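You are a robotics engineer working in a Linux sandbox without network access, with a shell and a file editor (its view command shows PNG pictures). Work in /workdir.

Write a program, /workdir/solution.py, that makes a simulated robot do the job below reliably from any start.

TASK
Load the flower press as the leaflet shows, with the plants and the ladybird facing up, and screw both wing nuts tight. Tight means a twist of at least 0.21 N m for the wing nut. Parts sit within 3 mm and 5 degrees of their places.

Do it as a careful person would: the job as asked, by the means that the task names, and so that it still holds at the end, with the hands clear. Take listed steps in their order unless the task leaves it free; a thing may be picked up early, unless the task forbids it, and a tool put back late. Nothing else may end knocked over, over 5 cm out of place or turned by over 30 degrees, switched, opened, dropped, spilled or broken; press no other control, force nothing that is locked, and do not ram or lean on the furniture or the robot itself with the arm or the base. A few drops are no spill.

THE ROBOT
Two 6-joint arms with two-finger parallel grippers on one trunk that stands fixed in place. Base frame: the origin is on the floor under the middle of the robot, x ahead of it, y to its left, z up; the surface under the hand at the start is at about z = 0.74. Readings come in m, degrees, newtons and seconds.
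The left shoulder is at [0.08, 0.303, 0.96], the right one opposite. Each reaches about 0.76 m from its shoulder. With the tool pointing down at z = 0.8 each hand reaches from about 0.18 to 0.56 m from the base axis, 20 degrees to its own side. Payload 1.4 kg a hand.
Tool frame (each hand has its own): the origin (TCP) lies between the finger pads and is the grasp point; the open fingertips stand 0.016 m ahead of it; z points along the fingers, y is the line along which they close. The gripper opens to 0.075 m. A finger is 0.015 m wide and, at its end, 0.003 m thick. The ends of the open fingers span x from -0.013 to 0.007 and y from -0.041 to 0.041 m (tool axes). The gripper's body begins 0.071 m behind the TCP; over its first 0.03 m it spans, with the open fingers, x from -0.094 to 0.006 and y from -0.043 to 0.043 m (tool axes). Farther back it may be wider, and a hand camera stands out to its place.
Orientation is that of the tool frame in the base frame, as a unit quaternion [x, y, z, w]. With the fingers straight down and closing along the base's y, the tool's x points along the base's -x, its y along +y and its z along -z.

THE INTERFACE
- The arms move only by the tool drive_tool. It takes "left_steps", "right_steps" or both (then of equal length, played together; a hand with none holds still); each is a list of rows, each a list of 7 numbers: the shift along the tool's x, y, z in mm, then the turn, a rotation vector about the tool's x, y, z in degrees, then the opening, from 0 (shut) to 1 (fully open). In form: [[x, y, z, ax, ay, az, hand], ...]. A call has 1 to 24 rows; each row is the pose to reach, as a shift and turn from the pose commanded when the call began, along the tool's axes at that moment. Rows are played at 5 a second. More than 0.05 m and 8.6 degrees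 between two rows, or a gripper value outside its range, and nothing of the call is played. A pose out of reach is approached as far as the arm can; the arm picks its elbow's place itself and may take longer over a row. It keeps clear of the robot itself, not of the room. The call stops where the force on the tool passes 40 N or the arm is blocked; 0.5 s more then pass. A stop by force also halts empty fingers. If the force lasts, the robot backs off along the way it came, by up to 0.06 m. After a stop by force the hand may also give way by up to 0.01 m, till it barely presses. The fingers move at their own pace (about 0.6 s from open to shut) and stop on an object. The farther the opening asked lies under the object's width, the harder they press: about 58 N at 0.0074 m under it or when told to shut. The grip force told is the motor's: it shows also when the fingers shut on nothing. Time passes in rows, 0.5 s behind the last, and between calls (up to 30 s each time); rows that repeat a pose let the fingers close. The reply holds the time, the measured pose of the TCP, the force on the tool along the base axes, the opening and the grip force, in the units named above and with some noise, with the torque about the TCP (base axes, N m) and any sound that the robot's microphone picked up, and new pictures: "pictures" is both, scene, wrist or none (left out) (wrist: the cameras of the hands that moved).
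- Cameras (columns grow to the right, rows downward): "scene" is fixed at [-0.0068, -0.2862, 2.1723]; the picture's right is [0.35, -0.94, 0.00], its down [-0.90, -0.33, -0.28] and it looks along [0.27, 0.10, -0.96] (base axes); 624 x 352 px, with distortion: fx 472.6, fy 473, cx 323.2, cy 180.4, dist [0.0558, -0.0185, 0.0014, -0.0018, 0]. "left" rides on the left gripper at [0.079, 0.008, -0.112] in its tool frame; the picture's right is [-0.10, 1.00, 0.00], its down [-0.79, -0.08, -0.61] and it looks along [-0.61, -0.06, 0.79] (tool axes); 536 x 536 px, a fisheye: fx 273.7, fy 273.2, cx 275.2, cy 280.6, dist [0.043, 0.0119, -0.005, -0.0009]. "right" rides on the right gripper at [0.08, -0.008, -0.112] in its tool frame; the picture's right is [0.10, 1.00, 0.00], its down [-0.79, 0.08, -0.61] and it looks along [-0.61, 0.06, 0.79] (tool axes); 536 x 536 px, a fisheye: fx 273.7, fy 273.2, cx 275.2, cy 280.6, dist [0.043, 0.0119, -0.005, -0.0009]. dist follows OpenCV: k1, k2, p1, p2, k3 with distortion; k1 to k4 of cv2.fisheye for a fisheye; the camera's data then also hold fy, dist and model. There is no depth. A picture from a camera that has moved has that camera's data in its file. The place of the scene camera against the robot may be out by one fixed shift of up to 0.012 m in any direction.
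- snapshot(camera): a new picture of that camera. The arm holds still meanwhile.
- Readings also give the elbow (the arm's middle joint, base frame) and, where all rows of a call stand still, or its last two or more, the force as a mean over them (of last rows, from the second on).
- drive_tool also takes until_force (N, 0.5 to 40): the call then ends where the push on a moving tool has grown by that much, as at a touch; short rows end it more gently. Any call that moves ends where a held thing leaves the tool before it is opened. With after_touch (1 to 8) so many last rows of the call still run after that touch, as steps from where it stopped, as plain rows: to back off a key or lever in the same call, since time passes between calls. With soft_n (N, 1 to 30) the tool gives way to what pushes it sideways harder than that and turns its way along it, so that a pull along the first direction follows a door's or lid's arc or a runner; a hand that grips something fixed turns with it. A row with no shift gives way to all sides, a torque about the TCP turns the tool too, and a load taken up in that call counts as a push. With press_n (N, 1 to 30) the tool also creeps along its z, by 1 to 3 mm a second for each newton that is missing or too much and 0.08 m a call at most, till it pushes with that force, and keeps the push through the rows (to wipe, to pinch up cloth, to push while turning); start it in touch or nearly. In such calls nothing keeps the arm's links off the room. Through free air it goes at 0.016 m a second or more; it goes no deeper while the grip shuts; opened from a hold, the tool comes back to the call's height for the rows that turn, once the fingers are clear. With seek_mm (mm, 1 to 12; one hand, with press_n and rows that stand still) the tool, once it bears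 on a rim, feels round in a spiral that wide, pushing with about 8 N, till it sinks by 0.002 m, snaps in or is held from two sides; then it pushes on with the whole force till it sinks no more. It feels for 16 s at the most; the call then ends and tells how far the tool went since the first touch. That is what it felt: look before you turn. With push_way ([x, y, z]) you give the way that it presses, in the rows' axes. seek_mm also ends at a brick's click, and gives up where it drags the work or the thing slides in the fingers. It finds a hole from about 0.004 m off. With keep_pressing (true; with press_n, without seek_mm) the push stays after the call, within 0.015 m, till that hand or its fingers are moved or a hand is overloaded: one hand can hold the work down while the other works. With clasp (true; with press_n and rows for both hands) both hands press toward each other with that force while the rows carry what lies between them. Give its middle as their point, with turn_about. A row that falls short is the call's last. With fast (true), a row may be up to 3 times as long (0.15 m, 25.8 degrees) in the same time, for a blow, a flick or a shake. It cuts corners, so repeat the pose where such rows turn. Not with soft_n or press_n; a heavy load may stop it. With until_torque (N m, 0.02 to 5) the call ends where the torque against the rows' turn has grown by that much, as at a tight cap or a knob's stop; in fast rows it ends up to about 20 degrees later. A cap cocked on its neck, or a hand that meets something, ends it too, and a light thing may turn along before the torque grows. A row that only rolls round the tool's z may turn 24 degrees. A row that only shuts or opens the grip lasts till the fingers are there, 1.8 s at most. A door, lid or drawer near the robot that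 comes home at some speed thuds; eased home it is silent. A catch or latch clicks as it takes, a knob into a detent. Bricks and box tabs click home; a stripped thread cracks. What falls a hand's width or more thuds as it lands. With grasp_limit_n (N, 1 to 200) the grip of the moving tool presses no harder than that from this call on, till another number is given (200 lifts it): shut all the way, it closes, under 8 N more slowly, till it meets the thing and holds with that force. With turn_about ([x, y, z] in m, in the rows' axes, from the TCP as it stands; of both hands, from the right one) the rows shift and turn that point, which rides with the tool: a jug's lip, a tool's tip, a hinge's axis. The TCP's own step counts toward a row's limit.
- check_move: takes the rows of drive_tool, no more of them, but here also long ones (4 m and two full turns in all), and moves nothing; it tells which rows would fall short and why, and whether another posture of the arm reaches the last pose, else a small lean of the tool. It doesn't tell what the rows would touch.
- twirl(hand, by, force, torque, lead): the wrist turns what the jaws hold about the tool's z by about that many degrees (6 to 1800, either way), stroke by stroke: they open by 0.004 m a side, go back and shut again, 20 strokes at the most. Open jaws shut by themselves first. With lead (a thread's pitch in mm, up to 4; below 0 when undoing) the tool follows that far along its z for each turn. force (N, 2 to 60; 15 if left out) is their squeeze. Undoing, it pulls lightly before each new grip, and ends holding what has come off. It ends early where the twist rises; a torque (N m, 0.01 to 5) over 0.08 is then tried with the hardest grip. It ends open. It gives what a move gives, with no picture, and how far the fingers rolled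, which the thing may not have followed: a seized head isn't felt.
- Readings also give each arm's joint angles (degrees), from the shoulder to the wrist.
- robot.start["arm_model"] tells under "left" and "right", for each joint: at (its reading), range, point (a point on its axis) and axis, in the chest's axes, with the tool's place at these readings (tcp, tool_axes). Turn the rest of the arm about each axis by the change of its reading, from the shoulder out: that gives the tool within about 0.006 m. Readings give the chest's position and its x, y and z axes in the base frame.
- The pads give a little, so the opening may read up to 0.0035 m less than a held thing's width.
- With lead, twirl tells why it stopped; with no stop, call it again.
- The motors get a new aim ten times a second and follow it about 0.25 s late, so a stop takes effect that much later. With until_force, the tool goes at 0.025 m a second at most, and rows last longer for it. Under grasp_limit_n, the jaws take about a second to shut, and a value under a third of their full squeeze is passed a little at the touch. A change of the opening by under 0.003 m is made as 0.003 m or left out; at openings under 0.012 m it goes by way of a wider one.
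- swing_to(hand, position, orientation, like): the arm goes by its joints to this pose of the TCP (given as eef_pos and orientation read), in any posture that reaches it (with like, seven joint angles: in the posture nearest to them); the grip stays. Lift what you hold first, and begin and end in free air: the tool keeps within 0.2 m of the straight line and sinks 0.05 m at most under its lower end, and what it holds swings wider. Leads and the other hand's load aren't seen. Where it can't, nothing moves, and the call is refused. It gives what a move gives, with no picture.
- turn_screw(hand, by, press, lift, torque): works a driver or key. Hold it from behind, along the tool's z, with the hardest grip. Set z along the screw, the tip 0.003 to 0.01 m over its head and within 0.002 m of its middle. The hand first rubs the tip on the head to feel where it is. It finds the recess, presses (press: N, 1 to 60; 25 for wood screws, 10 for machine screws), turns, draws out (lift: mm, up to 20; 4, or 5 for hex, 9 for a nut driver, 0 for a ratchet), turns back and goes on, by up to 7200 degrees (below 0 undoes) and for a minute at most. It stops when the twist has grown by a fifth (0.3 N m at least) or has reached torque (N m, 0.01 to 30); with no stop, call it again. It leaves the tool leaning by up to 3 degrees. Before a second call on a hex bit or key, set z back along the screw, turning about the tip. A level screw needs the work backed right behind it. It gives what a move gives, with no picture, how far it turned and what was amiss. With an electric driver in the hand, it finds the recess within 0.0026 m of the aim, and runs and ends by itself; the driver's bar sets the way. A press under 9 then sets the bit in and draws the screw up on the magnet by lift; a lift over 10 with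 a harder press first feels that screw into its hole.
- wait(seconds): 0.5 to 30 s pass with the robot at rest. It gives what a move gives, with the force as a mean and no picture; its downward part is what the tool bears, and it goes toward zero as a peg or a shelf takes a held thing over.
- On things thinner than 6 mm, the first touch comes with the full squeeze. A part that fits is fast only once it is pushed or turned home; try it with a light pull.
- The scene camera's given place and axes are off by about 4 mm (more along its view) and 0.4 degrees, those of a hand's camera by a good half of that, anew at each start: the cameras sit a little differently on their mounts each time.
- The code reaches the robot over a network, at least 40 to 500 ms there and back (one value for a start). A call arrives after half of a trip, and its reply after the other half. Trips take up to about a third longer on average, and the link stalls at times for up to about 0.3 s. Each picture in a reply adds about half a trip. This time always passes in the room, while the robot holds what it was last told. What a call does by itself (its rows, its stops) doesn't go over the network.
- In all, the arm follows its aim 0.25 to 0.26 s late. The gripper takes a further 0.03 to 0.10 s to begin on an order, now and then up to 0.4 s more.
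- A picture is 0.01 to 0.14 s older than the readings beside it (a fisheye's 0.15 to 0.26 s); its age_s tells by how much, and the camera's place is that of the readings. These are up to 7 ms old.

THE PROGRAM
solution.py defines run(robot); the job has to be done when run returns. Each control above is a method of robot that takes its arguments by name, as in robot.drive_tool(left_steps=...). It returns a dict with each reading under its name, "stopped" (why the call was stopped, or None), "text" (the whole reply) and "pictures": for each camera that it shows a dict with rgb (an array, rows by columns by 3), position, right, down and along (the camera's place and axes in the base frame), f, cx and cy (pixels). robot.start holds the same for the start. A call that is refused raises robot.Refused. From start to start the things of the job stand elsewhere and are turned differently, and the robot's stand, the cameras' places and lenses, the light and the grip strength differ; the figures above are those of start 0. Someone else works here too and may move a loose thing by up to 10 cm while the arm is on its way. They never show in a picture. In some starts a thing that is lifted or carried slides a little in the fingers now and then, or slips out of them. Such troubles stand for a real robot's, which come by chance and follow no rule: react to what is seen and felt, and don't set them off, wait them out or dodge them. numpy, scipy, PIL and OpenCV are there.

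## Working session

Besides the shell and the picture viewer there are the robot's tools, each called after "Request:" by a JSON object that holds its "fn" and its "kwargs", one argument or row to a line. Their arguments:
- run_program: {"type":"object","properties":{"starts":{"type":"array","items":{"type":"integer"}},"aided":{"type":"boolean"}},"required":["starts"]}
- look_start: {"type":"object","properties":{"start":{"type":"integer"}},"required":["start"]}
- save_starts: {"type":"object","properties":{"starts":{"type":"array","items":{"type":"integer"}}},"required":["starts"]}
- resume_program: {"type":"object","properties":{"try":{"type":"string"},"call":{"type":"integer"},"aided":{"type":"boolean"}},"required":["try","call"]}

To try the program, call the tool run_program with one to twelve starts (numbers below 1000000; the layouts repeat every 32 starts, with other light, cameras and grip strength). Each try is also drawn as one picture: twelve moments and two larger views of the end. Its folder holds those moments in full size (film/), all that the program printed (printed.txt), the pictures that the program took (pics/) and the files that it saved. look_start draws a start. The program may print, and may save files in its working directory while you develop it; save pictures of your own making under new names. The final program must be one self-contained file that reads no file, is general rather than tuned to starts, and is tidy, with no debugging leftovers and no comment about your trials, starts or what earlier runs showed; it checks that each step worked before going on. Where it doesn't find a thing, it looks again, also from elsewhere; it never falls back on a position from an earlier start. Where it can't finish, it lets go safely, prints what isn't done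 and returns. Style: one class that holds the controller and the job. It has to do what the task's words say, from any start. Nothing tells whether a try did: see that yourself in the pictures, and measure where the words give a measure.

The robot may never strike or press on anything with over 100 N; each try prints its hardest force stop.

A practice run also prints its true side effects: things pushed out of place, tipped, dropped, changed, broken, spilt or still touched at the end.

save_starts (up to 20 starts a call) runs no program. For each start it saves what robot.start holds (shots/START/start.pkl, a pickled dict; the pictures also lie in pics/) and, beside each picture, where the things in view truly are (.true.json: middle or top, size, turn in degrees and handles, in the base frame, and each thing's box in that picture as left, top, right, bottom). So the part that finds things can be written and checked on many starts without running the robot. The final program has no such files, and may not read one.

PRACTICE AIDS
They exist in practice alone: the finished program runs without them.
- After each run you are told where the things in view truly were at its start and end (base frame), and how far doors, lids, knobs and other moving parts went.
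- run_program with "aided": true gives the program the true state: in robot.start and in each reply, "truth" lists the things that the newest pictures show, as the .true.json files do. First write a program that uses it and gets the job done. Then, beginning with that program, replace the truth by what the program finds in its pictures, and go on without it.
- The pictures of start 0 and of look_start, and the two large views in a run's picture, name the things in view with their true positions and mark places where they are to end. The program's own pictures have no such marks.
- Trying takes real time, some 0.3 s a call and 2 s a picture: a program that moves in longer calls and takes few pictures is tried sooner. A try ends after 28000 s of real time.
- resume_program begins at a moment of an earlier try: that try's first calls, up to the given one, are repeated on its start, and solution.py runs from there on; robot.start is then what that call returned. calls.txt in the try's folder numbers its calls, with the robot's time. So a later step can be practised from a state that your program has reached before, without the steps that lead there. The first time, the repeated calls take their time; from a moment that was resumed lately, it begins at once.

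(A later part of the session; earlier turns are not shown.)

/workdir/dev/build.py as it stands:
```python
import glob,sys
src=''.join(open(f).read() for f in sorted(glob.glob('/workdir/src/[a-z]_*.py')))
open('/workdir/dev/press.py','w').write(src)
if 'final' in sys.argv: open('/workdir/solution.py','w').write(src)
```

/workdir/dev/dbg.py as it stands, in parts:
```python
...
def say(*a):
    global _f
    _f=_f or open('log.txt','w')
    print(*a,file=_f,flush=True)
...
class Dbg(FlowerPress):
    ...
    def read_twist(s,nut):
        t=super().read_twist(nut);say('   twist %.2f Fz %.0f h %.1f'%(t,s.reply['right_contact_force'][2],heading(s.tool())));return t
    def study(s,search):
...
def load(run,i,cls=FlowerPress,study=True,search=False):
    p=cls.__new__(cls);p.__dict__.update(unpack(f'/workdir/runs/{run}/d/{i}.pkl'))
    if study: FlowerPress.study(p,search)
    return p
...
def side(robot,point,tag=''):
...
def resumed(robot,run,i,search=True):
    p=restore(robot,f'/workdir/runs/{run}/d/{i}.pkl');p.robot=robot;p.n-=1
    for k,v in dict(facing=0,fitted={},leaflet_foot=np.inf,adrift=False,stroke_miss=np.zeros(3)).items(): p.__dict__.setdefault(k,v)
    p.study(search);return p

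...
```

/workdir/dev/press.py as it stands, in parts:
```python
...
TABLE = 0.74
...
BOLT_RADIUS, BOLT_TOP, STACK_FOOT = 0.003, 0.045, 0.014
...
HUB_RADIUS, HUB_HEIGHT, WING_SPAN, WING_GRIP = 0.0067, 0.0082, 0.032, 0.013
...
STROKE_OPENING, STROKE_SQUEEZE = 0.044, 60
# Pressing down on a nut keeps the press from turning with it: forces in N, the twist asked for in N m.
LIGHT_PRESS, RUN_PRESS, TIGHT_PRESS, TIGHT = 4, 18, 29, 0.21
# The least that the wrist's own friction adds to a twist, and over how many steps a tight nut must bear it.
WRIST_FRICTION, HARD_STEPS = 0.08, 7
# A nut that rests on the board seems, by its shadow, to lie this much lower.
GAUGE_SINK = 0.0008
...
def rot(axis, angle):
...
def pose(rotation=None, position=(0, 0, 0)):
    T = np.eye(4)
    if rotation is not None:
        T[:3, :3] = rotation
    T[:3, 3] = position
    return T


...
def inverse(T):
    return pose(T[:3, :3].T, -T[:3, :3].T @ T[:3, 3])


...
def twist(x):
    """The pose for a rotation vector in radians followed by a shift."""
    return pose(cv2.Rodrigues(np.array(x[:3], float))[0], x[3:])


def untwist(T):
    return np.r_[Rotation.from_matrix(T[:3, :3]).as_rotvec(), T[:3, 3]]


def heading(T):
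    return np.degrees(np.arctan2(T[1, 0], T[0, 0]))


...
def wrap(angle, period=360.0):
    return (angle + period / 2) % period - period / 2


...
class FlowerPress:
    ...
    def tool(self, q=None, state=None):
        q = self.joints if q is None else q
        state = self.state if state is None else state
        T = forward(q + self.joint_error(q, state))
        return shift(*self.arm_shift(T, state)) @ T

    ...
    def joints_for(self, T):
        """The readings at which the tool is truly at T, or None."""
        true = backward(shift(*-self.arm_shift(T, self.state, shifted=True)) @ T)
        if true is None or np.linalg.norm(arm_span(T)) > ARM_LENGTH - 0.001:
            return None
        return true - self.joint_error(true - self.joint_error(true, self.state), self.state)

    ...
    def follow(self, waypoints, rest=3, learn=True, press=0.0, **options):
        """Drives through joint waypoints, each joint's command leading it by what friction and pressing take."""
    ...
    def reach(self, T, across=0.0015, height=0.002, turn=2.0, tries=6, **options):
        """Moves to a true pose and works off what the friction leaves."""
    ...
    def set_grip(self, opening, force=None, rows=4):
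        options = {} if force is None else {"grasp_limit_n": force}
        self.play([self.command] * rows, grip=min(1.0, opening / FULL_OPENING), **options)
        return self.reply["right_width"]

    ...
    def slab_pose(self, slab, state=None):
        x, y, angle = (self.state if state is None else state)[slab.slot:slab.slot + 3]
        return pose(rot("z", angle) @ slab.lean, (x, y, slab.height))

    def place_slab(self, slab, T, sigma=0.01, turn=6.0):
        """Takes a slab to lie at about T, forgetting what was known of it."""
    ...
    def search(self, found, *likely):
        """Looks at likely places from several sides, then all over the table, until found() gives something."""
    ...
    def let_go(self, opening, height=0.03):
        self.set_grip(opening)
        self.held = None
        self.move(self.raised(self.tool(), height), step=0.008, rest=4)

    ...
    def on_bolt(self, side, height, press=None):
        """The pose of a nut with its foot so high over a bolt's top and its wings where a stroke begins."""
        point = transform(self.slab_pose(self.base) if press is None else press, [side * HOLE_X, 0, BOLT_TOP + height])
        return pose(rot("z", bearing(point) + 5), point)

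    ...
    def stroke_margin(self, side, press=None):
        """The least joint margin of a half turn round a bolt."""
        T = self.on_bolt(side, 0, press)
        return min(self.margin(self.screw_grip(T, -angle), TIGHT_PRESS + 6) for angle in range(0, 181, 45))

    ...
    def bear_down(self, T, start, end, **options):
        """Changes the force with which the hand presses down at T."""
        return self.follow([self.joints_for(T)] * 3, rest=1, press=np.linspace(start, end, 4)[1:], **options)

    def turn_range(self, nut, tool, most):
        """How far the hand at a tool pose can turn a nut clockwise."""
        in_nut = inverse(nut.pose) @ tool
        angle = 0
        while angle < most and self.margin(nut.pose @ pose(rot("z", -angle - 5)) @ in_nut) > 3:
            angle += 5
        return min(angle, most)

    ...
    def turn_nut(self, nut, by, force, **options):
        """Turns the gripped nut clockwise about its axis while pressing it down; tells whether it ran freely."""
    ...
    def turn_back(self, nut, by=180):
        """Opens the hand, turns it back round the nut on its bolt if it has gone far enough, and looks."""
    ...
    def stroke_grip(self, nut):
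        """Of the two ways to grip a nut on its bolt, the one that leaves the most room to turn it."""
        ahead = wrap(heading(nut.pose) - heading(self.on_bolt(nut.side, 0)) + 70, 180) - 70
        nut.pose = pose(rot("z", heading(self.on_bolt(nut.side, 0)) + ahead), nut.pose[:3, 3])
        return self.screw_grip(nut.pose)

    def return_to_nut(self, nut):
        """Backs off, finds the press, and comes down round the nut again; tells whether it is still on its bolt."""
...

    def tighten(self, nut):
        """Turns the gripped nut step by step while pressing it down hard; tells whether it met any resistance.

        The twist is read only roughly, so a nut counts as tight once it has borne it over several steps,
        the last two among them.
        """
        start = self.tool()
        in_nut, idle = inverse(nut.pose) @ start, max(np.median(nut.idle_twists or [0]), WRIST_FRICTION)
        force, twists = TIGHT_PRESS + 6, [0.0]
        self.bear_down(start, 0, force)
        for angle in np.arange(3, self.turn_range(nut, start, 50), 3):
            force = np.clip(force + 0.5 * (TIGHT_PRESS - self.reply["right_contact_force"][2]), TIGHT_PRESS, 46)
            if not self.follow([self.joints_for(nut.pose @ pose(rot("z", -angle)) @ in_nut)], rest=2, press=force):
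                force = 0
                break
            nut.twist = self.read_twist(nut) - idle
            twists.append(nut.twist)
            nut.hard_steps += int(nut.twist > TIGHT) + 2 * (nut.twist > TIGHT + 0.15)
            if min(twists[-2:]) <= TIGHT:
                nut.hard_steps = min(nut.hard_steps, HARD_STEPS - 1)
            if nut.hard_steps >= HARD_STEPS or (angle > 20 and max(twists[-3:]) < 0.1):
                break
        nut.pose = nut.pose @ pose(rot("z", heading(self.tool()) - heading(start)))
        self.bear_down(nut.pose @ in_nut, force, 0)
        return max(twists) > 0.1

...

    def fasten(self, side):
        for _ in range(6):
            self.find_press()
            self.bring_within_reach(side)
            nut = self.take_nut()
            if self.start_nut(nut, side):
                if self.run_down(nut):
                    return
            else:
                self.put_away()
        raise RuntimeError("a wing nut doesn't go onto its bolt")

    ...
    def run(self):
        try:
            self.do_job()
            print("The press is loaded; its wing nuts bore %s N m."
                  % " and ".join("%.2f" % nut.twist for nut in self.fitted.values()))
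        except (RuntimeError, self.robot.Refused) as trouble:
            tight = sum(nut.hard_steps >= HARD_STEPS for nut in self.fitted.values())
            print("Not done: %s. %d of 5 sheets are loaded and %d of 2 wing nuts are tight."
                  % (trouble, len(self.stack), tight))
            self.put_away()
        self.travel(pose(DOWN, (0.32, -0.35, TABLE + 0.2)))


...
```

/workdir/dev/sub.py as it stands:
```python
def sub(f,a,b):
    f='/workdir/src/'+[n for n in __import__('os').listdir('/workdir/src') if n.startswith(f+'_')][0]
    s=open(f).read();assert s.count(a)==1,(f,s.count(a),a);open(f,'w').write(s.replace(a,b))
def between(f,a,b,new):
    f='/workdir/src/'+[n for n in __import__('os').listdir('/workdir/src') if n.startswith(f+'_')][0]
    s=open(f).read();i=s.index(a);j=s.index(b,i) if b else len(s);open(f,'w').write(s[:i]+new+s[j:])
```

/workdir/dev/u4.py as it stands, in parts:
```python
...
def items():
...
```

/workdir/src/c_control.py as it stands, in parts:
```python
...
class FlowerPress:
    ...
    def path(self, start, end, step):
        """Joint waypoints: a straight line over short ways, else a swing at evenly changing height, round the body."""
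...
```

```bash
cd /workdir && cut -c1-200 runs/048*/log.txt | sed 's/lady.*t0 z\[\(0.76.\).*wing/L \1 /' | head -50; python - <<'EOF'
import cv2,glob,numpy as np
fs=sorted(glob.glob('/workdir/runs/048_start191/side[0-9]*.png'))
sel=[0,1,5,10,12,13,14,15,16,17,19,21]
ims=[cv2.imread(fs[i]) for i in sel if i<len(fs)]
while len(ims)%4: ims.append(ims[0]*0)
cv2.imwrite('/workdir/view/a.jpg',np.vstack([np.hstack(ims[i:i+4]) for i in range(0,len(ims),4)]))
EOF
```

```text
PIC 83 c 443 t1136 base:T(0.97,3) nut:T(0.96,73) B 563 -299 -176 n-b 0.2 0.4 -7.4 tilt 1 miss -3.8 -0.4 -0.0
it found no way there; nothing moved
left -55 0.11 [0.4233, -0.2103, 0.8022] None
start L 0.768  [492.0, -302.0, 786.0] y-157.0 t0 z[0.777, 0.795]
1 tw 0.02 -0.00 h -65.5 z 798.7 w 31.5 g 52 [0.0, -0.1, -0.1] L 0.768  [491.0, -302.0, 786.0] y-157.0 t0 z[0.777, 0.795]
> tighten 448 nut
2 tw 0.12 0.11 h -66.5 z 789.1 w 31.5 g 52 [3.4, 0.5, 28.1] L 0.768  [491.0, -302.0, 786.0] y-158.0 t0 z[0.777, 0.795]
3 tw 0.13 0.10 h -69.5 z 789.1 w 31.5 g 52 [3.2, 0.7, 27.0] L 0.768  [490.0, -302.0, 786.0] y-161.0 t0 z[0.777, 0.795]
4 tw 0.14 0.12 h -72.3 z 784.9 w 31.5 g 52 [2.4, 0.1, 28.9] L 0.768  [490.0, -302.0, 786.0] y-163.0 t0 z[0.777, 0.795]
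5 tw 0.14 0.14 h -75.2 z 786.9 w 31.5 g 52 [1.2, 1.5, 26.8] L 0.768  [490.0, -302.0, 786.0] y-166.0 t0 z[0.777, 0.795]
6 tw 0.23 0.16 h -78.5 z 786.0 w 31.5 g 52 [3.3, 1.5, 28.5] L 0.768  [490.0, -302.0, 786.0] y-169.0 t0 z[0.777, 0.795]
7 tw 0.21 0.17 h -81.2 z 784.1 w 31.5 g 52 [3.8, 0.8, 29.1] L 0.768  [490.0, -302.0, 786.0] y-172.0 t0 z[0.777, 0.795]
8 tw 0.18 0.18 h -84.1 z 784.3 w 31.5 g 52 [0.4, 0.2, 27.8] L 0.768  [490.0, -302.0, 786.0] y-174.0 t0 z[0.777, 0.795]
9 tw 0.24 0.22 h -87.2 z 783.8 w 31.5 g 52 [2.6, 0.7, 29.3] L 0.768  [490.0, -302.0, 786.0] y-177.0 t0 z[0.777, 0.795]
10 tw 0.27 0.19 h -89.9 z 783.5 w 31.5 g 52 [3.6, 1.4, 30.6] L 0.768  [490.0, -302.0, 786.0] y-180.0 t0 z[0.777, 0.795]
11 tw 0.25 0.21 h -92.8 z 783.9 w 31.5 g 52 [0.0, 0.5, 28.0] L 0.768  [490.0, -302.0, 786.0] y178.0 t0 z[0.777, 0.795]
12 tw 0.32 0.26 h -95.8 z 783.7 w 31.5 g 52 [1.1, -0.6, 27.6] L 0.768  [489.0, -302.0, 786.0] y175.0 t0 z[0.777, 0.795]
13 tw 0.07 0.10 h -100.1 z 783.2 w 31.5 g 52 [3.1, -0.3, 30.1] L 0.767  [489.0, -302.0, 786.0] y171.0 t0 z[0.777, 0.795]
14 tw 0.09 0.07 h -102.6 z 783.5 w 31.5 g 52 [-0.9, 1.0, 27.9] L 0.767  [489.0, -302.0, 786.0] y168.0 t0 z[0.777, 0.795]
15 tw 0.06 0.07 h -105.6 z 783.3 w 31.5 g 52 [1.2, 0.8, 29.5] L 0.767  [489.0, -302.0, 786.0] y165.0 t0 z[0.777, 0.795]
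< tighten 478 True
16 tw -0.10 -0.08 h -104.7 z 798.1 w 31.5 g 52 [-0.5, -0.3, -2.7] L 0.768  [489.0, -302.0, 786.0] y166.0 t0 z[0.777, 0.795]
PIC 84 c 481 t1193 base:T(0.96,6) nut:T(1.00,78) B 565 -300 -177 n-b -1.3 0.0 -7.8 tilt 1 miss -2.4 1.4 0.8
start L 0.768  [492.0, -303.0, 786.0] y166.0 t0 z[0.777, 0.795]
17 tw 0.07 0.02 h -103.2 z 799.2 w 31.5 g 52 [0.4, 1.1, 0.3] L 0.768  [492.0, -303.0, 786.0] y166.0 t0 z[0.777, 0.795]
> tighten 486 nut
18 tw 0.21 0.23 h -103.6 z 789.2 w 31.5 g 52 [1.6, 0.2, 27.6] L 0.768  [492.0, -303.0, 786.0] y166.0 t0 z[0.777, 0.795]
19 tw 0.24 0.19 h -107.0 z 787.2 w 31.5 g 52 [0.6, -0.2, 26.0] L 0.768  [492.0, -303.0, 786.0] y165.0 t0 z[0.777, 0.795]
20 tw 0.35 0.27 h -109.3 z 785.3 w 31.5 g 52 [-0.1, 0.4, 26.5] L 0.768  [491.0, -303.0, 786.0] y164.0 t0 z[0.777, 0.795]
21 tw 0.07 0.08 h -113.5 z 783.4 w 31.5 g 52 [1.3, 1.6, 28.5] L 0.767  [491.0, -303.0, 786.0] y162.0 t0 z[0.777, 0.795]
22 tw 0.07 0.08 h -116.3 z 782.9 w 31.4 g 52 [2.2, 0.7, 28.6] L 0.767  [491.0, -303.0, 786.0] y159.0 t0 z[0.777, 0.795]
23 tw 0.12 0.10 h -119.2 z 782.4 w 31.4 g 52 [0.6, 1.0, 27.9] L 0.767  [491.0, -303.0, 786.0] y156.0 t0 z[0.777, 0.795]
24 tw 0.04 0.08 h -122.2 z 782.3 w 31.4 g 51 [0.9, 1.2, 27.4] L 0.767  [491.0, -303.0, 786.0] y153.0 t0 z[0.777, 0.795]
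< tighten 502 True
25 tw -0.08 -0.08 h -121.4 z 798.2 w 31.4 g 52 [-1.0, 0.2, -2.8] L 0.768  [491.0, -303.0, 787.0] y154.0 t0 z[0.777, 0.796]
PIC 85 c 505 t1229 base:T(0.98,1) nut:T(0.98,71) B 564 -302 -177 n-b -1.5 0.3 -8.0 tilt 1 miss 0.2 2.6 2.9
```

View /workdir/view/a.jpg

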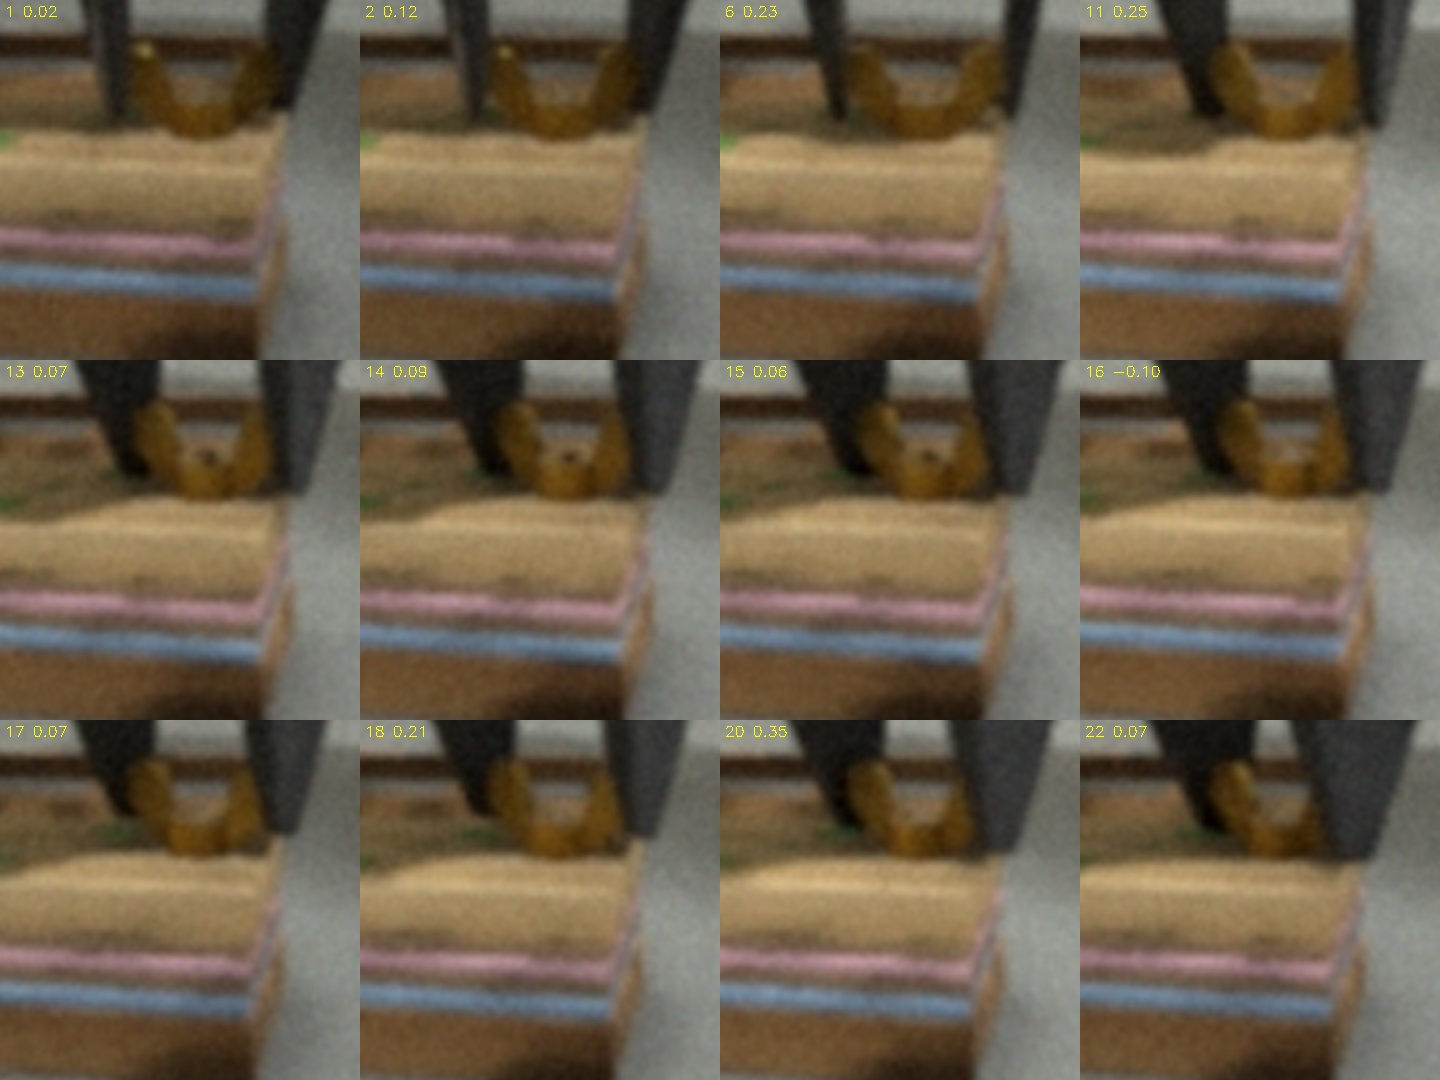

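```bash
cd /workdir && for r in 036 037 038 039 040 041 042 043 045; do python dev/u7.py $r 2>/dev/null | sed "s/^/$r /"; done > /tmp/tw.txt; wc -l /tmp/tw.txt; grep -c END /tmp/tw.txt; python - <<'EOF'
import re
for l in open('/tmp/tw.txt'):
    m=re.search(r'press (-?\d+) nut (-?\d+)',l)
    if m and (int(m.group(1))<-4 or int(m.group(2))>3): print(l.rstrip()[:150])
EOF
```

```text
144 /tmp/tw.txt
49
037 84 19 24 28 29 31 33 34 38 40 27 24 2 9 17 11 16 8 17 18 | F 30 turn -54 press 0 nut 22 shift 1 END c 563 pic 103
042 128 15 16 19 22 22 25 25 30 34 26 37 34 37 34 39 | F 29 turn -41 press -5 nut -36 shift 3 END c 303 pic 59
042 137 26 24 29 25 28 30 31 31 40 35 39 41 | F 30 turn -32 press -5 nut -28 shift 2 END c 424 pic 77
042 156 41 43 30 9 -5 13 7 | F 28 turn -21 press -1 nut 54 shift 4  c 422 pic 67
042 156 45 44 35 18 -6 2 6 | F 28 turn -20 press 9 nut 58 shift 5  c 498 pic 75
043 168 18 24 24 22 31 27 32 29 33 30 39 35 38 41 41 42 | F 30 turn -44 press -7 nut -34 shift 1 END c 410 pic 76
```

```bash
cd /workdir && grep -E "^04[235]" /tmp/tw.txt | sed 's/ c [0-9]* pic.*//' | cut -c1-120 | head -90
```

```text
042 128 15 16 19 22 22 25 25 30 34 26 37 34 37 34 39 | F 29 turn -41 press -5 nut -36 shift 3 END
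042 128 24 29 35 34 35 38 40 47 | F 28 turn -20 press 0 nut -18 shift 1 END
042 129 25 30 30 28 30 39 34 38 37 | F 28 turn -23 press -1 nut -20 shift 1 END
042 129 28 26 35 33 40 41 41 47 | F 29 turn -21 press -4 nut -15 shift 1 END
042 130 20 28 32 32 33 40 45 37 47 | F 28 turn -23 press 0 nut -19 shift 3 END
042 130 27 30 24 31 33 30 38 39 36 40 44 | F 30 turn -28 press -2 nut -22 shift 3 END
042 131 21 25 26 27 30 31 35 35 36 36 44 | F 29 turn -29 press -3 nut -24 shift 1 END
042 135 23 26 25 34 35 39 36 39 39 37 | F 29 turn -26 press -2 nut -20 shift 1 END
042 135 27 32 31 40 37 39 38 38 | F 29 turn -20 press -2 nut -16 shift 3 END
042 137 26 24 29 25 28 30 31 31 40 35 39 41 | F 30 turn -32 press -5 nut -28 shift 2 END
042 137 27 25 28 28 33 35 37 40 43 42 50 | F 27 turn -29 press -1 nut -27 shift 1 END
042 150 17 17 19 21 21 25 29 29 33 34 35 37 33 42 | F 30 turn -38 press -2 nut -37 shift 2 
042 150 38 | F 28 turn 0 press 0 nut -1 shift 1 END
042 150 20 19 27 28 27 32 38 38 46 39 42 47 | F 29 turn -32 press -2 nut -26 shift 2 END
042 156 28 29 30 28 28 37 42 39 40 14 14 16 | F 29 turn -34 press -2 nut -27 shift 2 
042 156 35 35 33 30 11 11 16 | F 28 turn -19 press 0 nut -6 shift 7 
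042 156 37 41 34 17 5 13 18 | F 28 turn -19 press -1 nut -6 shift 5 
042 156 38 42 31 11 17 13 15 | F 29 turn -19 press -1 nut -11 shift 2 
042 156 39 42 32 13 17 13 14 | F 28 turn -19 press -1 nut -11 shift 1 
042 156 37 33 13 8 14 13 9 | F 30 turn -19 press -1 nut -7 shift 4 
042 156 38 48 24 4 8 12 13 | F 28 turn -20 press -2 nut -6 shift 6 
042 156 43 40 44 14 7 5 16 | F 30 turn -20 press -2 nut -9 shift 4 
042 156 41 43 30 9 -5 13 7 | F 28 turn -21 press -1 nut 54 shift 4 
042 156 37 35 26 28 9 15 15 | F 28 turn -19 press -1 nut -5 shift 4 
042 156 38 45 24 17 13 15 13 | F 28 turn -20 press -1 nut -11 shift 3 
042 156 37 43 39 27 13 14 18 | F 29 turn -19 press -1 nut -5 shift 7 
042 156 39 46 27 11 14 10 12 | F 30 turn -20 press -2 nut -10 shift 3 
042 156 45 44 35 18 -6 2 6 | F 28 turn -20 press 9 nut 58 shift 5 
042 156 21 24 29 29 34 39 38 36 30 14 10 9 | F 27 turn -34 press -2 nut -23 shift 6 
042 156 42 36 39 21 10 16 14 | F 29 turn -19 press -1 nut -8 shift 5 
042 156 33 37 42 44 13 14 11 | F 28 turn -19 press -1 nut -13 shift 5 
042 156 35 35 23 11 15 16 15 | F 27 turn -19 press -1 nut -9 shift 4 
042 156 47 33 25 8 18 14 10 | F 29 turn -19 press -1 nut -10 shift 7 
042 156 39 39 34 14 15 13 17 | F 28 turn -20 press -1 nut -8 shift 4 
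042 156 39 40 35 11 16 13 15 | F 28 turn -20 press -2 nut -6 shift 4 
042 156 42 48 31 12 14 4 8 | F 29 turn -20 press -2 nut -5 shift 7 
042 156 34 37 27 16 9 11 15 | F 27 turn -20 press -2 nut -6 shift 4 
042 156 41 36 19 12 9 14 12 | F 30 turn -20 press -2 nut -12 shift 2 
042 156 43 41 33 15 13 13 12 | F 27 turn -19  
043 163 27 36 35 33 41 37 43 35 | F 28 turn -20 press -3 nut -15 shift 1 END
043 164 21 26 23 28 27 32 30 34 35 43 34 40 | F 29 turn -32 press -3 nut -27 shift 5 END
043 164 22 24 32 35 37 32 41 35 47 | F 30 turn -23 press 0 nut -20 shift 1 END
043 165 22 20 25 31 31 30 36 34 42 45 | F 30 turn -26 press -2 nut -26 shift 1 END
043 165 23 27 31 34 36 34 34 45 36 42 | F 28 turn -26 press -4 nut -21 shift 5 END
043 166 22 24 25 28 24 31 24 14 10 13 | F 30 turn -28 press -1 nut -20 shift 2 
043 166 26 32 9 15 18 11 14 | F 28 turn -19 press 1 nut -16 shift 1 
043 166 35 33 8 13 5 13 13 | F 30 turn -19 press -1 nut -15 shift 2 
043 166 36 28 18 9 9 9 13 | F 29 turn -19 press -1 nut -10 shift 1 
043 166 34 36 | F 28 turn -3 press -1 nut -1 shift 3 END
043 166 27 25 30 28 19 28 30 13 11 10 | F 29 turn -28 press -1 nut -20 shift 5 
043 166 31 42 34 17 16 13 13 | F 28 turn -19 press 0 nut -10 shift 3 
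043 166 25 34 36 | F 29 turn -6 press -1 nut 0 shift 3 END
043 168 15 18 24 23 25 23 29 33 35 36 40 45 41 47 | F 28 turn -37 press -3 nut -32 shift 1 END
043 168 18 24 24 22 31 27 32 29 33 30 39 35 38 41 41 42 | F 30 turn -44 press -7 nut -34 shift 1 END
043 170 26 25 26 30 33 37 37 37 38 44 | F 31 turn -26 press -2 nut -21 shift 4 END
043 170 27 33 34 37 39 41 46 | F 28 turn -17 press 0 nut -15 shift 2 END
043 171 19 21 23 30 34 31 36 32 37 38 | F 29 turn -26 press -1 nut -21 shift 1 END
043 171 19 21 26 32 35 35 34 39 38 39 | F 28 turn -26 press -2 nut -21 shift 1 END
043 172 25 30 27 28 33 38 18 11 11 | F 28 turn -24 press -1 nut -16 shift 5 
043 172 31 30 32 37 | F 28 turn -8 press 0 nut -2 shift 1 END
043 172 26 34 33 33 10 12 15 | F 29 turn -18 press 0 nut -10 shift 1 
043 172 23 33 37 13 10 14 12 | F 30 turn -18 press 0 nut -9 shift 1 
043 172 27 35 39 | F 28 turn -5 press 1 nut -1 shift 2 END
043 178 27 22 30 32 36 33 37 39 43 | F 28 turn -23 press -2 nut -20 shift 1 END
043 178 23 30 32 34 30 39 35 38 39 38 | F 28 turn -26 press -3 nut -21 shift 2 END
043 183 25 36 39 44 40 47 | F 29 turn -14 press 0 nut -12 shift 2 END
043 183 27 39 32 40 36 40 43 47 | F 29 turn -20 press -2 nut -15 shift 5 END
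043 188 27 25 33 34 37 43 35 44 49 | F 30 turn -23 press -3 nut -17 shift 2 END
043 188 24 24 23 28 34 36 33 39 43 46 | F 30 turn -26 press -1 nut -24 shift 1 END
```

```bash
cd /workdir && sed -n 448,452p runs/046_start191/calls.txt | cut -c1-300; ls runs/046_start191 | head -20
```

```text
448 1144.0 s drive_tool
449 1145.3 s drive_tool
450 1146.7 s drive_tool
451 1148.0 s drive_tool
452 1149.5 s drive_tool
calls.txt
d
end.pkl
film
film.png
log.txt
pics
printed.txt
solution.py
```

```bash
cd /workdir && python dev/u7.py 046 | sed 's/^/046 /' >> /tmp/tw.txt; cat > dev/u8.py <<'EOF'
import re,glob,sys,pickle;sys.path.insert(0,'/workdir/dev')
from dbg import *
from collections import defaultdict
D=defaultdict(list)
for l in open('/tmp/tw.txt'):
    w=l.split();tw=[int(x) for x in l.split('|')[0].split()[2:] if re.fullmatch(r'-?\d+',x)]
    m=re.search(r'press (-?\d+) nut (-?\d+)',l)
    D[w[0],w[1]].append((any(max(tw[:i+1])>29 and t<16 for i,t in enumerate(tw)),int(m.group(1)) if m else None))
rows=[]
for (r,s),v in D.items():
    g=[];ws=[]
    for f in glob.glob(f'runs/{r}_start{s}/d/*.pkl'):
        try: d=pickle.load(open(f,'rb'))['reply']
        except Exception: continue
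        g.append(d['right_grip_force'])
    if g: rows.append((max(g),r,s,any(x[0] for x in v),[x[1] for x in v][:4]))
for r in sorted(rows): print(*r)
EOF
python dev/u8.py
```

```text
51.4 046 240 False [-1, -1]
52.0 038 127 False [0, 0, 0, 0]
52.1 042 150 False [-2, 0, -2]
52.2 046 236 True [0, 0, 0, 1]
52.7 043 172 True [-1, 0, 0, 0]
52.7 046 191 True [0, -2, -1, -2]
53.1 046 218 True [-1, -1, -1, -1]
54.0 042 156 True [-2, 0, -1, -1]
54.1 043 171 False [-1, -2]
54.2 043 188 False [-3, -1]
54.4 037 79 False [-1, -2]
54.7 043 165 False [-2, -4]
55.4 037 78 True [0, 0, 0, 0]
55.6 043 166 True [-1, 1, -1, -1]
55.7 037 85 False [-2]
55.7 042 137 False [-5, -1]
56.3 046 225 True [-1, 0, -1, -2]
56.7 042 129 False [-1, -4]
57.0 042 131 False [-3]
57.0 043 163 False [-3]
57.2 046 163 False [-3, -1]
57.6 037 83 True [0, -1, 0, -2]
57.6 046 222 False [0, -2]
58.1 042 130 False [0, -2]
58.2 042 128 False [-5, 0]
58.3 042 135 False [-2, -2]
58.4 043 164 False [-3, 0]
58.5 037 84 True [-1, 0]
58.5 046 224 False [-3, 1]
58.6 046 164 False [-1, 1]
59.2 043 170 False [-2, 0]
59.3 038 87 False [0, -1, -1, 0]
59.3 043 168 False [-3, -7]
59.4 038 114 True [0, -1]
59.4 043 183 False [0, -2]
59.6 043 178 False [-2, -3]
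59.8 038 91 False [-2, 0]
60.3 046 216 False [-1, -1]
60.3 046 221 False [-1, -2]
60.4 046 248 False [0, -1]
60.6 037 77 True [-1, 0, 0, 0]
```

```bash
cd /workdir && grep -n "hard_steps\|HARD_STEPS\|TIGHT_PRESS\|stroke_miss" src/*.py | grep -v "^src/g_"; cat dev/sub.py; sed -n 1,60p src/c_control.py; for s in 191 218 225 236 163 164 216 221; do cat runs/046_start$s/printed.txt | head -1; done
```

```text
src/a_geometry.py:59:LIGHT_PRESS, RUN_PRESS, TIGHT_PRESS, TIGHT = 4, 18, 29, 0.21
src/a_geometry.py:61:WRIST_FRICTION, HARD_STEPS = 0.08, 7
src/c_control.py:52:        self.stroke_miss = np.zeros(3)
def sub(f,a,b):
    f='/workdir/src/'+[n for n in __import__('os').listdir('/workdir/src') if n.startswith(f+'_')][0]
    s=open(f).read();assert s.count(a)==1,(f,s.count(a),a);open(f,'w').write(s.replace(a,b))
def between(f,a,b,new):
    f='/workdir/src/'+[n for n in __import__('os').listdir('/workdir/src') if n.startswith(f+'_')][0]
    s=open(f).read();i=s.index(a);j=s.index(b,i) if b else len(s);open(f,'w').write(s[:i]+new+s[j:])
# What the pictures calibrate: per joint an offset, a sag per N m, a play and a slowly changing rest;
# the camera's mount; a shift of the whole arm and the most that the elbow yields to it;
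# then x, y and heading of each slab that lies still.
OFFSET, SAG, PLAY, DRIFT, MOUNT = (slice(6 * k, 6 * k + 6) for k in range(5))
SHIFT, YIELD, FIRST_SLAB, SLAB_SLOTS = slice(30, 33), 33, 34, 10
DRIFT_SIGMA = 0.1
USUAL_TORQUES = gravity_torques(np.array([0.0, 45, 85, 50, 90, 0]))
# How far a joint lands from its aim when it is made to take a small step.
STEP_SCATTER = np.array([0.07, 0.3, 0.25, 0.18, 0.3, 0.2])


class FlowerPress:
    """The right arm's controller and the job that it does."""

    def __init__(self, robot):
        self.robot = robot
        self.reply = robot.start
        self.joints = read_joints(robot.start)
        self.command = forward(self.joints)
        self.grip = 1.0
        self.slack = np.zeros(6)
        # How far each joint stays behind its command, going down and going up.
        self.lag = np.array([[-0.35, -1.5, -0.8, -0.45, -0.7, -0.45], [0.35, 1.0, 0.7, 0.55, 0.7, 0.6]])
        picture = robot.start["pictures"]["right"]
        axes = Rotation.from_matrix(np.array([picture["right"], picture["down"], picture["along"]]).T)
        self.told_mount = inverse(self.command) @ pose(axes.as_matrix(), picture["position"])
        sigma = np.r_[1, 2, 3, 3.5, 2, 3.5, 0, 0.15, 0.2, 0.5, 1, 0, 0.1, 0.04, 0.04, 0.06, 0.1, 0.1,
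                      [DRIFT_SIGMA] * 6, [0.005] * 3, [0.0015] * 3, [0.005] * 3, 1.2, [0] * 3 * SLAB_SLOTS]
        # The offsets turn the hand but hardly move it in the middle of its range: the shift makes up for them.
        coupling = np.eye(len(sigma))
        middle = backward(pose(DOWN, (0.35, -0.3, 0.9)))
        coupling[SHIFT, OFFSET] = -jacobian(lambda q: forward(q)[:3, 3], middle, 1e-3)[1]
        self.covariance = coupling @ np.diag(sigma ** 2) @ coupling.T
        self.state = np.zeros(len(sigma))
        self.state[SHIFT], self.state[YIELD] = (0, 0, 0.004), 11.5
        self.state[SAG] = 0, 0.15, 0.1, 0.3, 0.3, 0
        self.state[PLAY] = -0.1, -0.03, -0.03, -0.03, -0.08, -0.04
        self.grey = np.array([-0.02, -0.02])
        self.view = None
        self.slabs = []
        self.base = None
        self.stack = []
        self.held = None
        self.nuts = []
        self.fitted = {}
        self.rests = []
        self.table_corners = ()
        self.leaflet_foot = np.inf
        self.turned = 0
        self.facing = 0
        self.adrift = False
        self.stroke_miss = np.zeros(3)

    # ------------------------------------------------------------ where the hand truly is

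    def joint_error(self, q, state):
        return (state[OFFSET] + state[SAG] * (gravity_torques(q) - USUAL_TORQUES)
                + state[PLAY] * self.slack + state[DRIFT])

    @staticmethod
The press is loaded; its wing nuts bore 0.33 and 0.30 N m.
The press is loaded; its wing nuts bore 0.24 and 0.21 N m.
The press is loaded; its wing nuts bore 0.23 and 0.25 N m.
The press is loaded; its wing nuts bore 0.23 and 0.25 N m.
The press is loaded; its wing nuts bore 0.31 and 0.34 N m.
The press is loaded; its wing nuts bore 0.36 and 0.38 N m.
The press is loaded; its wing nuts bore 0.29 and 0.34 N m.
The press is loaded; its wing nuts bore 0.30 and 0.23 N m.
```

```bash
cd /workdir && cp -r src dev/src_046 && python - <<'EOF'
import sys;sys.path.insert(0,'dev')
from sub import *
sub('a','''# The least that the wrist's own friction adds to a twist, and over how many steps a tight nut must bear it.
WRIST_FRICTION, HARD_STEPS = 0.08, 7
''','''# The least that the wrist's own friction is taken to add to a twist, and what is added for the reading's doubt.
WRIST_FRICTION, TWIST_MARGIN = 0.1, 0.06
''')
sub('c','''        self.stroke_miss = np.zeros(3)
''','''        self.stroke_miss = np.zeros(3)
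        self.tight_press = TIGHT_PRESS
        self.twists = []
''')
between('g','    def tighten(self, nut):','    def fasten(self, side):','''    def tighten(self, nut, wanted):
        """Turns the gripped nut step by step while pressing it down hard, until it bears the wanted twist.

        Gives the twist that it bore over the last steps, or None if the fingers slid down its wings or off them.
        The hand then presses less the next time; it presses more if the twist stayed low all the way.
        """
        start = self.tool()
        in_nut, idle = inverse(nut.pose) @ start, max(np.median(nut.idle_twists or [0]), WRIST_FRICTION)
        force, twists, borne = self.tight_press + 6, [0.0] * 3, 0.0
        self.bear_down(start, 0, force)
        for angle in np.arange(3, self.turn_range(nut, start, 56), 3):
            force = np.clip(force + 0.5 * (self.tight_press - self.reply["right_contact_force"][2]), self.tight_press, 46)
            if not self.follow([self.joints_for(nut.pose @ pose(rot("z", -angle)) @ in_nut)], rest=2, press=force):
                force = 0
                break
            twists.append(self.read_twist(nut) - idle)
            if twists[-1] < min(borne - 0.1, TIGHT) or abs(self.reply["right_width"] - WING_SPAN) > 0.004:
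                self.tight_press, borne = max(self.tight_press - 4, RUN_PRESS), None
                break
            borne = np.mean(twists[-4:])
            if (borne >= wanted and twists[-1] > TIGHT) or (angle > 20 and borne < SEATED):
                break
        else:
            self.tight_press = min(self.tight_press + 2, TIGHT_PRESS + 4)
        nut.pose = nut.pose @ pose(rot("z", heading(self.tool()) - heading(start)))
        self.bear_down(nut.pose @ in_nut, force, 0)
        return borne

    def run_down(self, nut):
        """Screws a nut that has caught down its bolt, half a turn at a time, and tight; tells whether it is."""
        self.held, self.fitted[nut.side] = None, nut
        nut.height, margin, seated = -0.002, TWIST_MARGIN, False
        for _ in range(36):
            before = heading(self.slab_pose(self.base))
            self.turn_back(nut)
            dragged = self.base.seen and wrap(before - heading(self.slab_pose(self.base))) > 10
            if not (nut.seen and self.base.misses < 2 and self.stroke_margin(nut.side) > 1) and not self.return_to_nut(nut):
                del self.fitted[nut.side]
                return False
            nut.height = np.clip(nut.pose[2, 3] - TABLE - BOLT_TOP, -0.008, 0)
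            grip = self.stroke_grip(nut)
            miss = untwist(inverse(grip) @ self.tool())
            if np.linalg.norm(miss[3:]) > 0.002 or abs(np.degrees(miss[2])) > 4:
                self.reach(grip, tries=2, step=0.008)
            if abs(self.set_grip(0, STROKE_SQUEEZE, 4) - WING_SPAN) > 0.004:
                continue
            if not (seated or dragged):
                end = heading(self.on_bolt(nut.side, 0)) - 180
                seated = not self.turn_nut(nut, wrap(heading(nut.pose) - end - 110) + 110, RUN_PRESS, until_torque=0.12)
                continue
            borne = self.tighten(nut, TIGHT + margin)
            if borne is not None and borne >= TIGHT + margin:
                self.twists.append(borne)
                self.let_go(STROKE_OPENING)
                self.place_slab(self.base, self.slab_pose(self.base), 0.005, 5.0)
                return True
            seated = borne is None or borne >= SEATED
            if seated:
                margin *= 0.85
            self.turn_back(nut, 0)
        raise RuntimeError("a wing nut doesn't get tight")

''')
sub('a','''# Pressing down on a nut keeps the press from turning with it: forces in N, the twist asked for in N m.
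LIGHT_PRESS, RUN_PRESS, TIGHT_PRESS, TIGHT = 4, 18, 29, 0.21
''','''# Pressing down on a nut keeps the press from turning with it: forces in N.
LIGHT_PRESS, RUN_PRESS, TIGHT_PRESS = 4, 18, 29
# The twists, in N m, of a nut that has reached the board and of a tight one.
SEATED, TIGHT = 0.06, 0.21
''')
sub('g','''            print("The press is loaded; its wing nuts bore %s N m."
                  % " and ".join("%.2f" % nut.twist for nut in self.fitted.values()))
''','''            print("The press is loaded; its wing nuts bore %.2f and %.2f N m." % tuple(self.twists))
''')
sub('g','''            tight = sum(nut.hard_steps >= HARD_STEPS for nut in self.fitted.values())
''','')
sub('g','% (trouble, len(self.stack), tight))','% (trouble, len(self.stack), len(self.twists)))')
s=open('dev/dbg.py').read()
s=s.replace("say('   twist %.2f Fz %.0f h %.1f'%(t,s.reply['right_contact_force'][2],heading(s.tool())))","say('   twist %.2f Fz %.0f h %.1f z %.1f'%(t,s.reply['right_contact_force'][2],heading(s.tool()),1e3*s.tool()[2,3]))")
s=s.replace("stroke_miss=np.zeros(3))","stroke_miss=np.zeros(3),tight_press=TIGHT_PRESS,twists=[])")
open('dev/dbg.py','w').write(s)
EOF
grep -n "nut.twist\|\.twist\b" src/*.py; python dev/build.py && printf "import sys;sys.path.insert(0,'/workdir/dev')\nfrom dbg import *\ndef run(robot): whole(robot)\n" > solution.py && python -c "import solution" && python -m pyflakes dev/press.py 2>&1 | head
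```

```text
python3.13: No module named pyflakes
```

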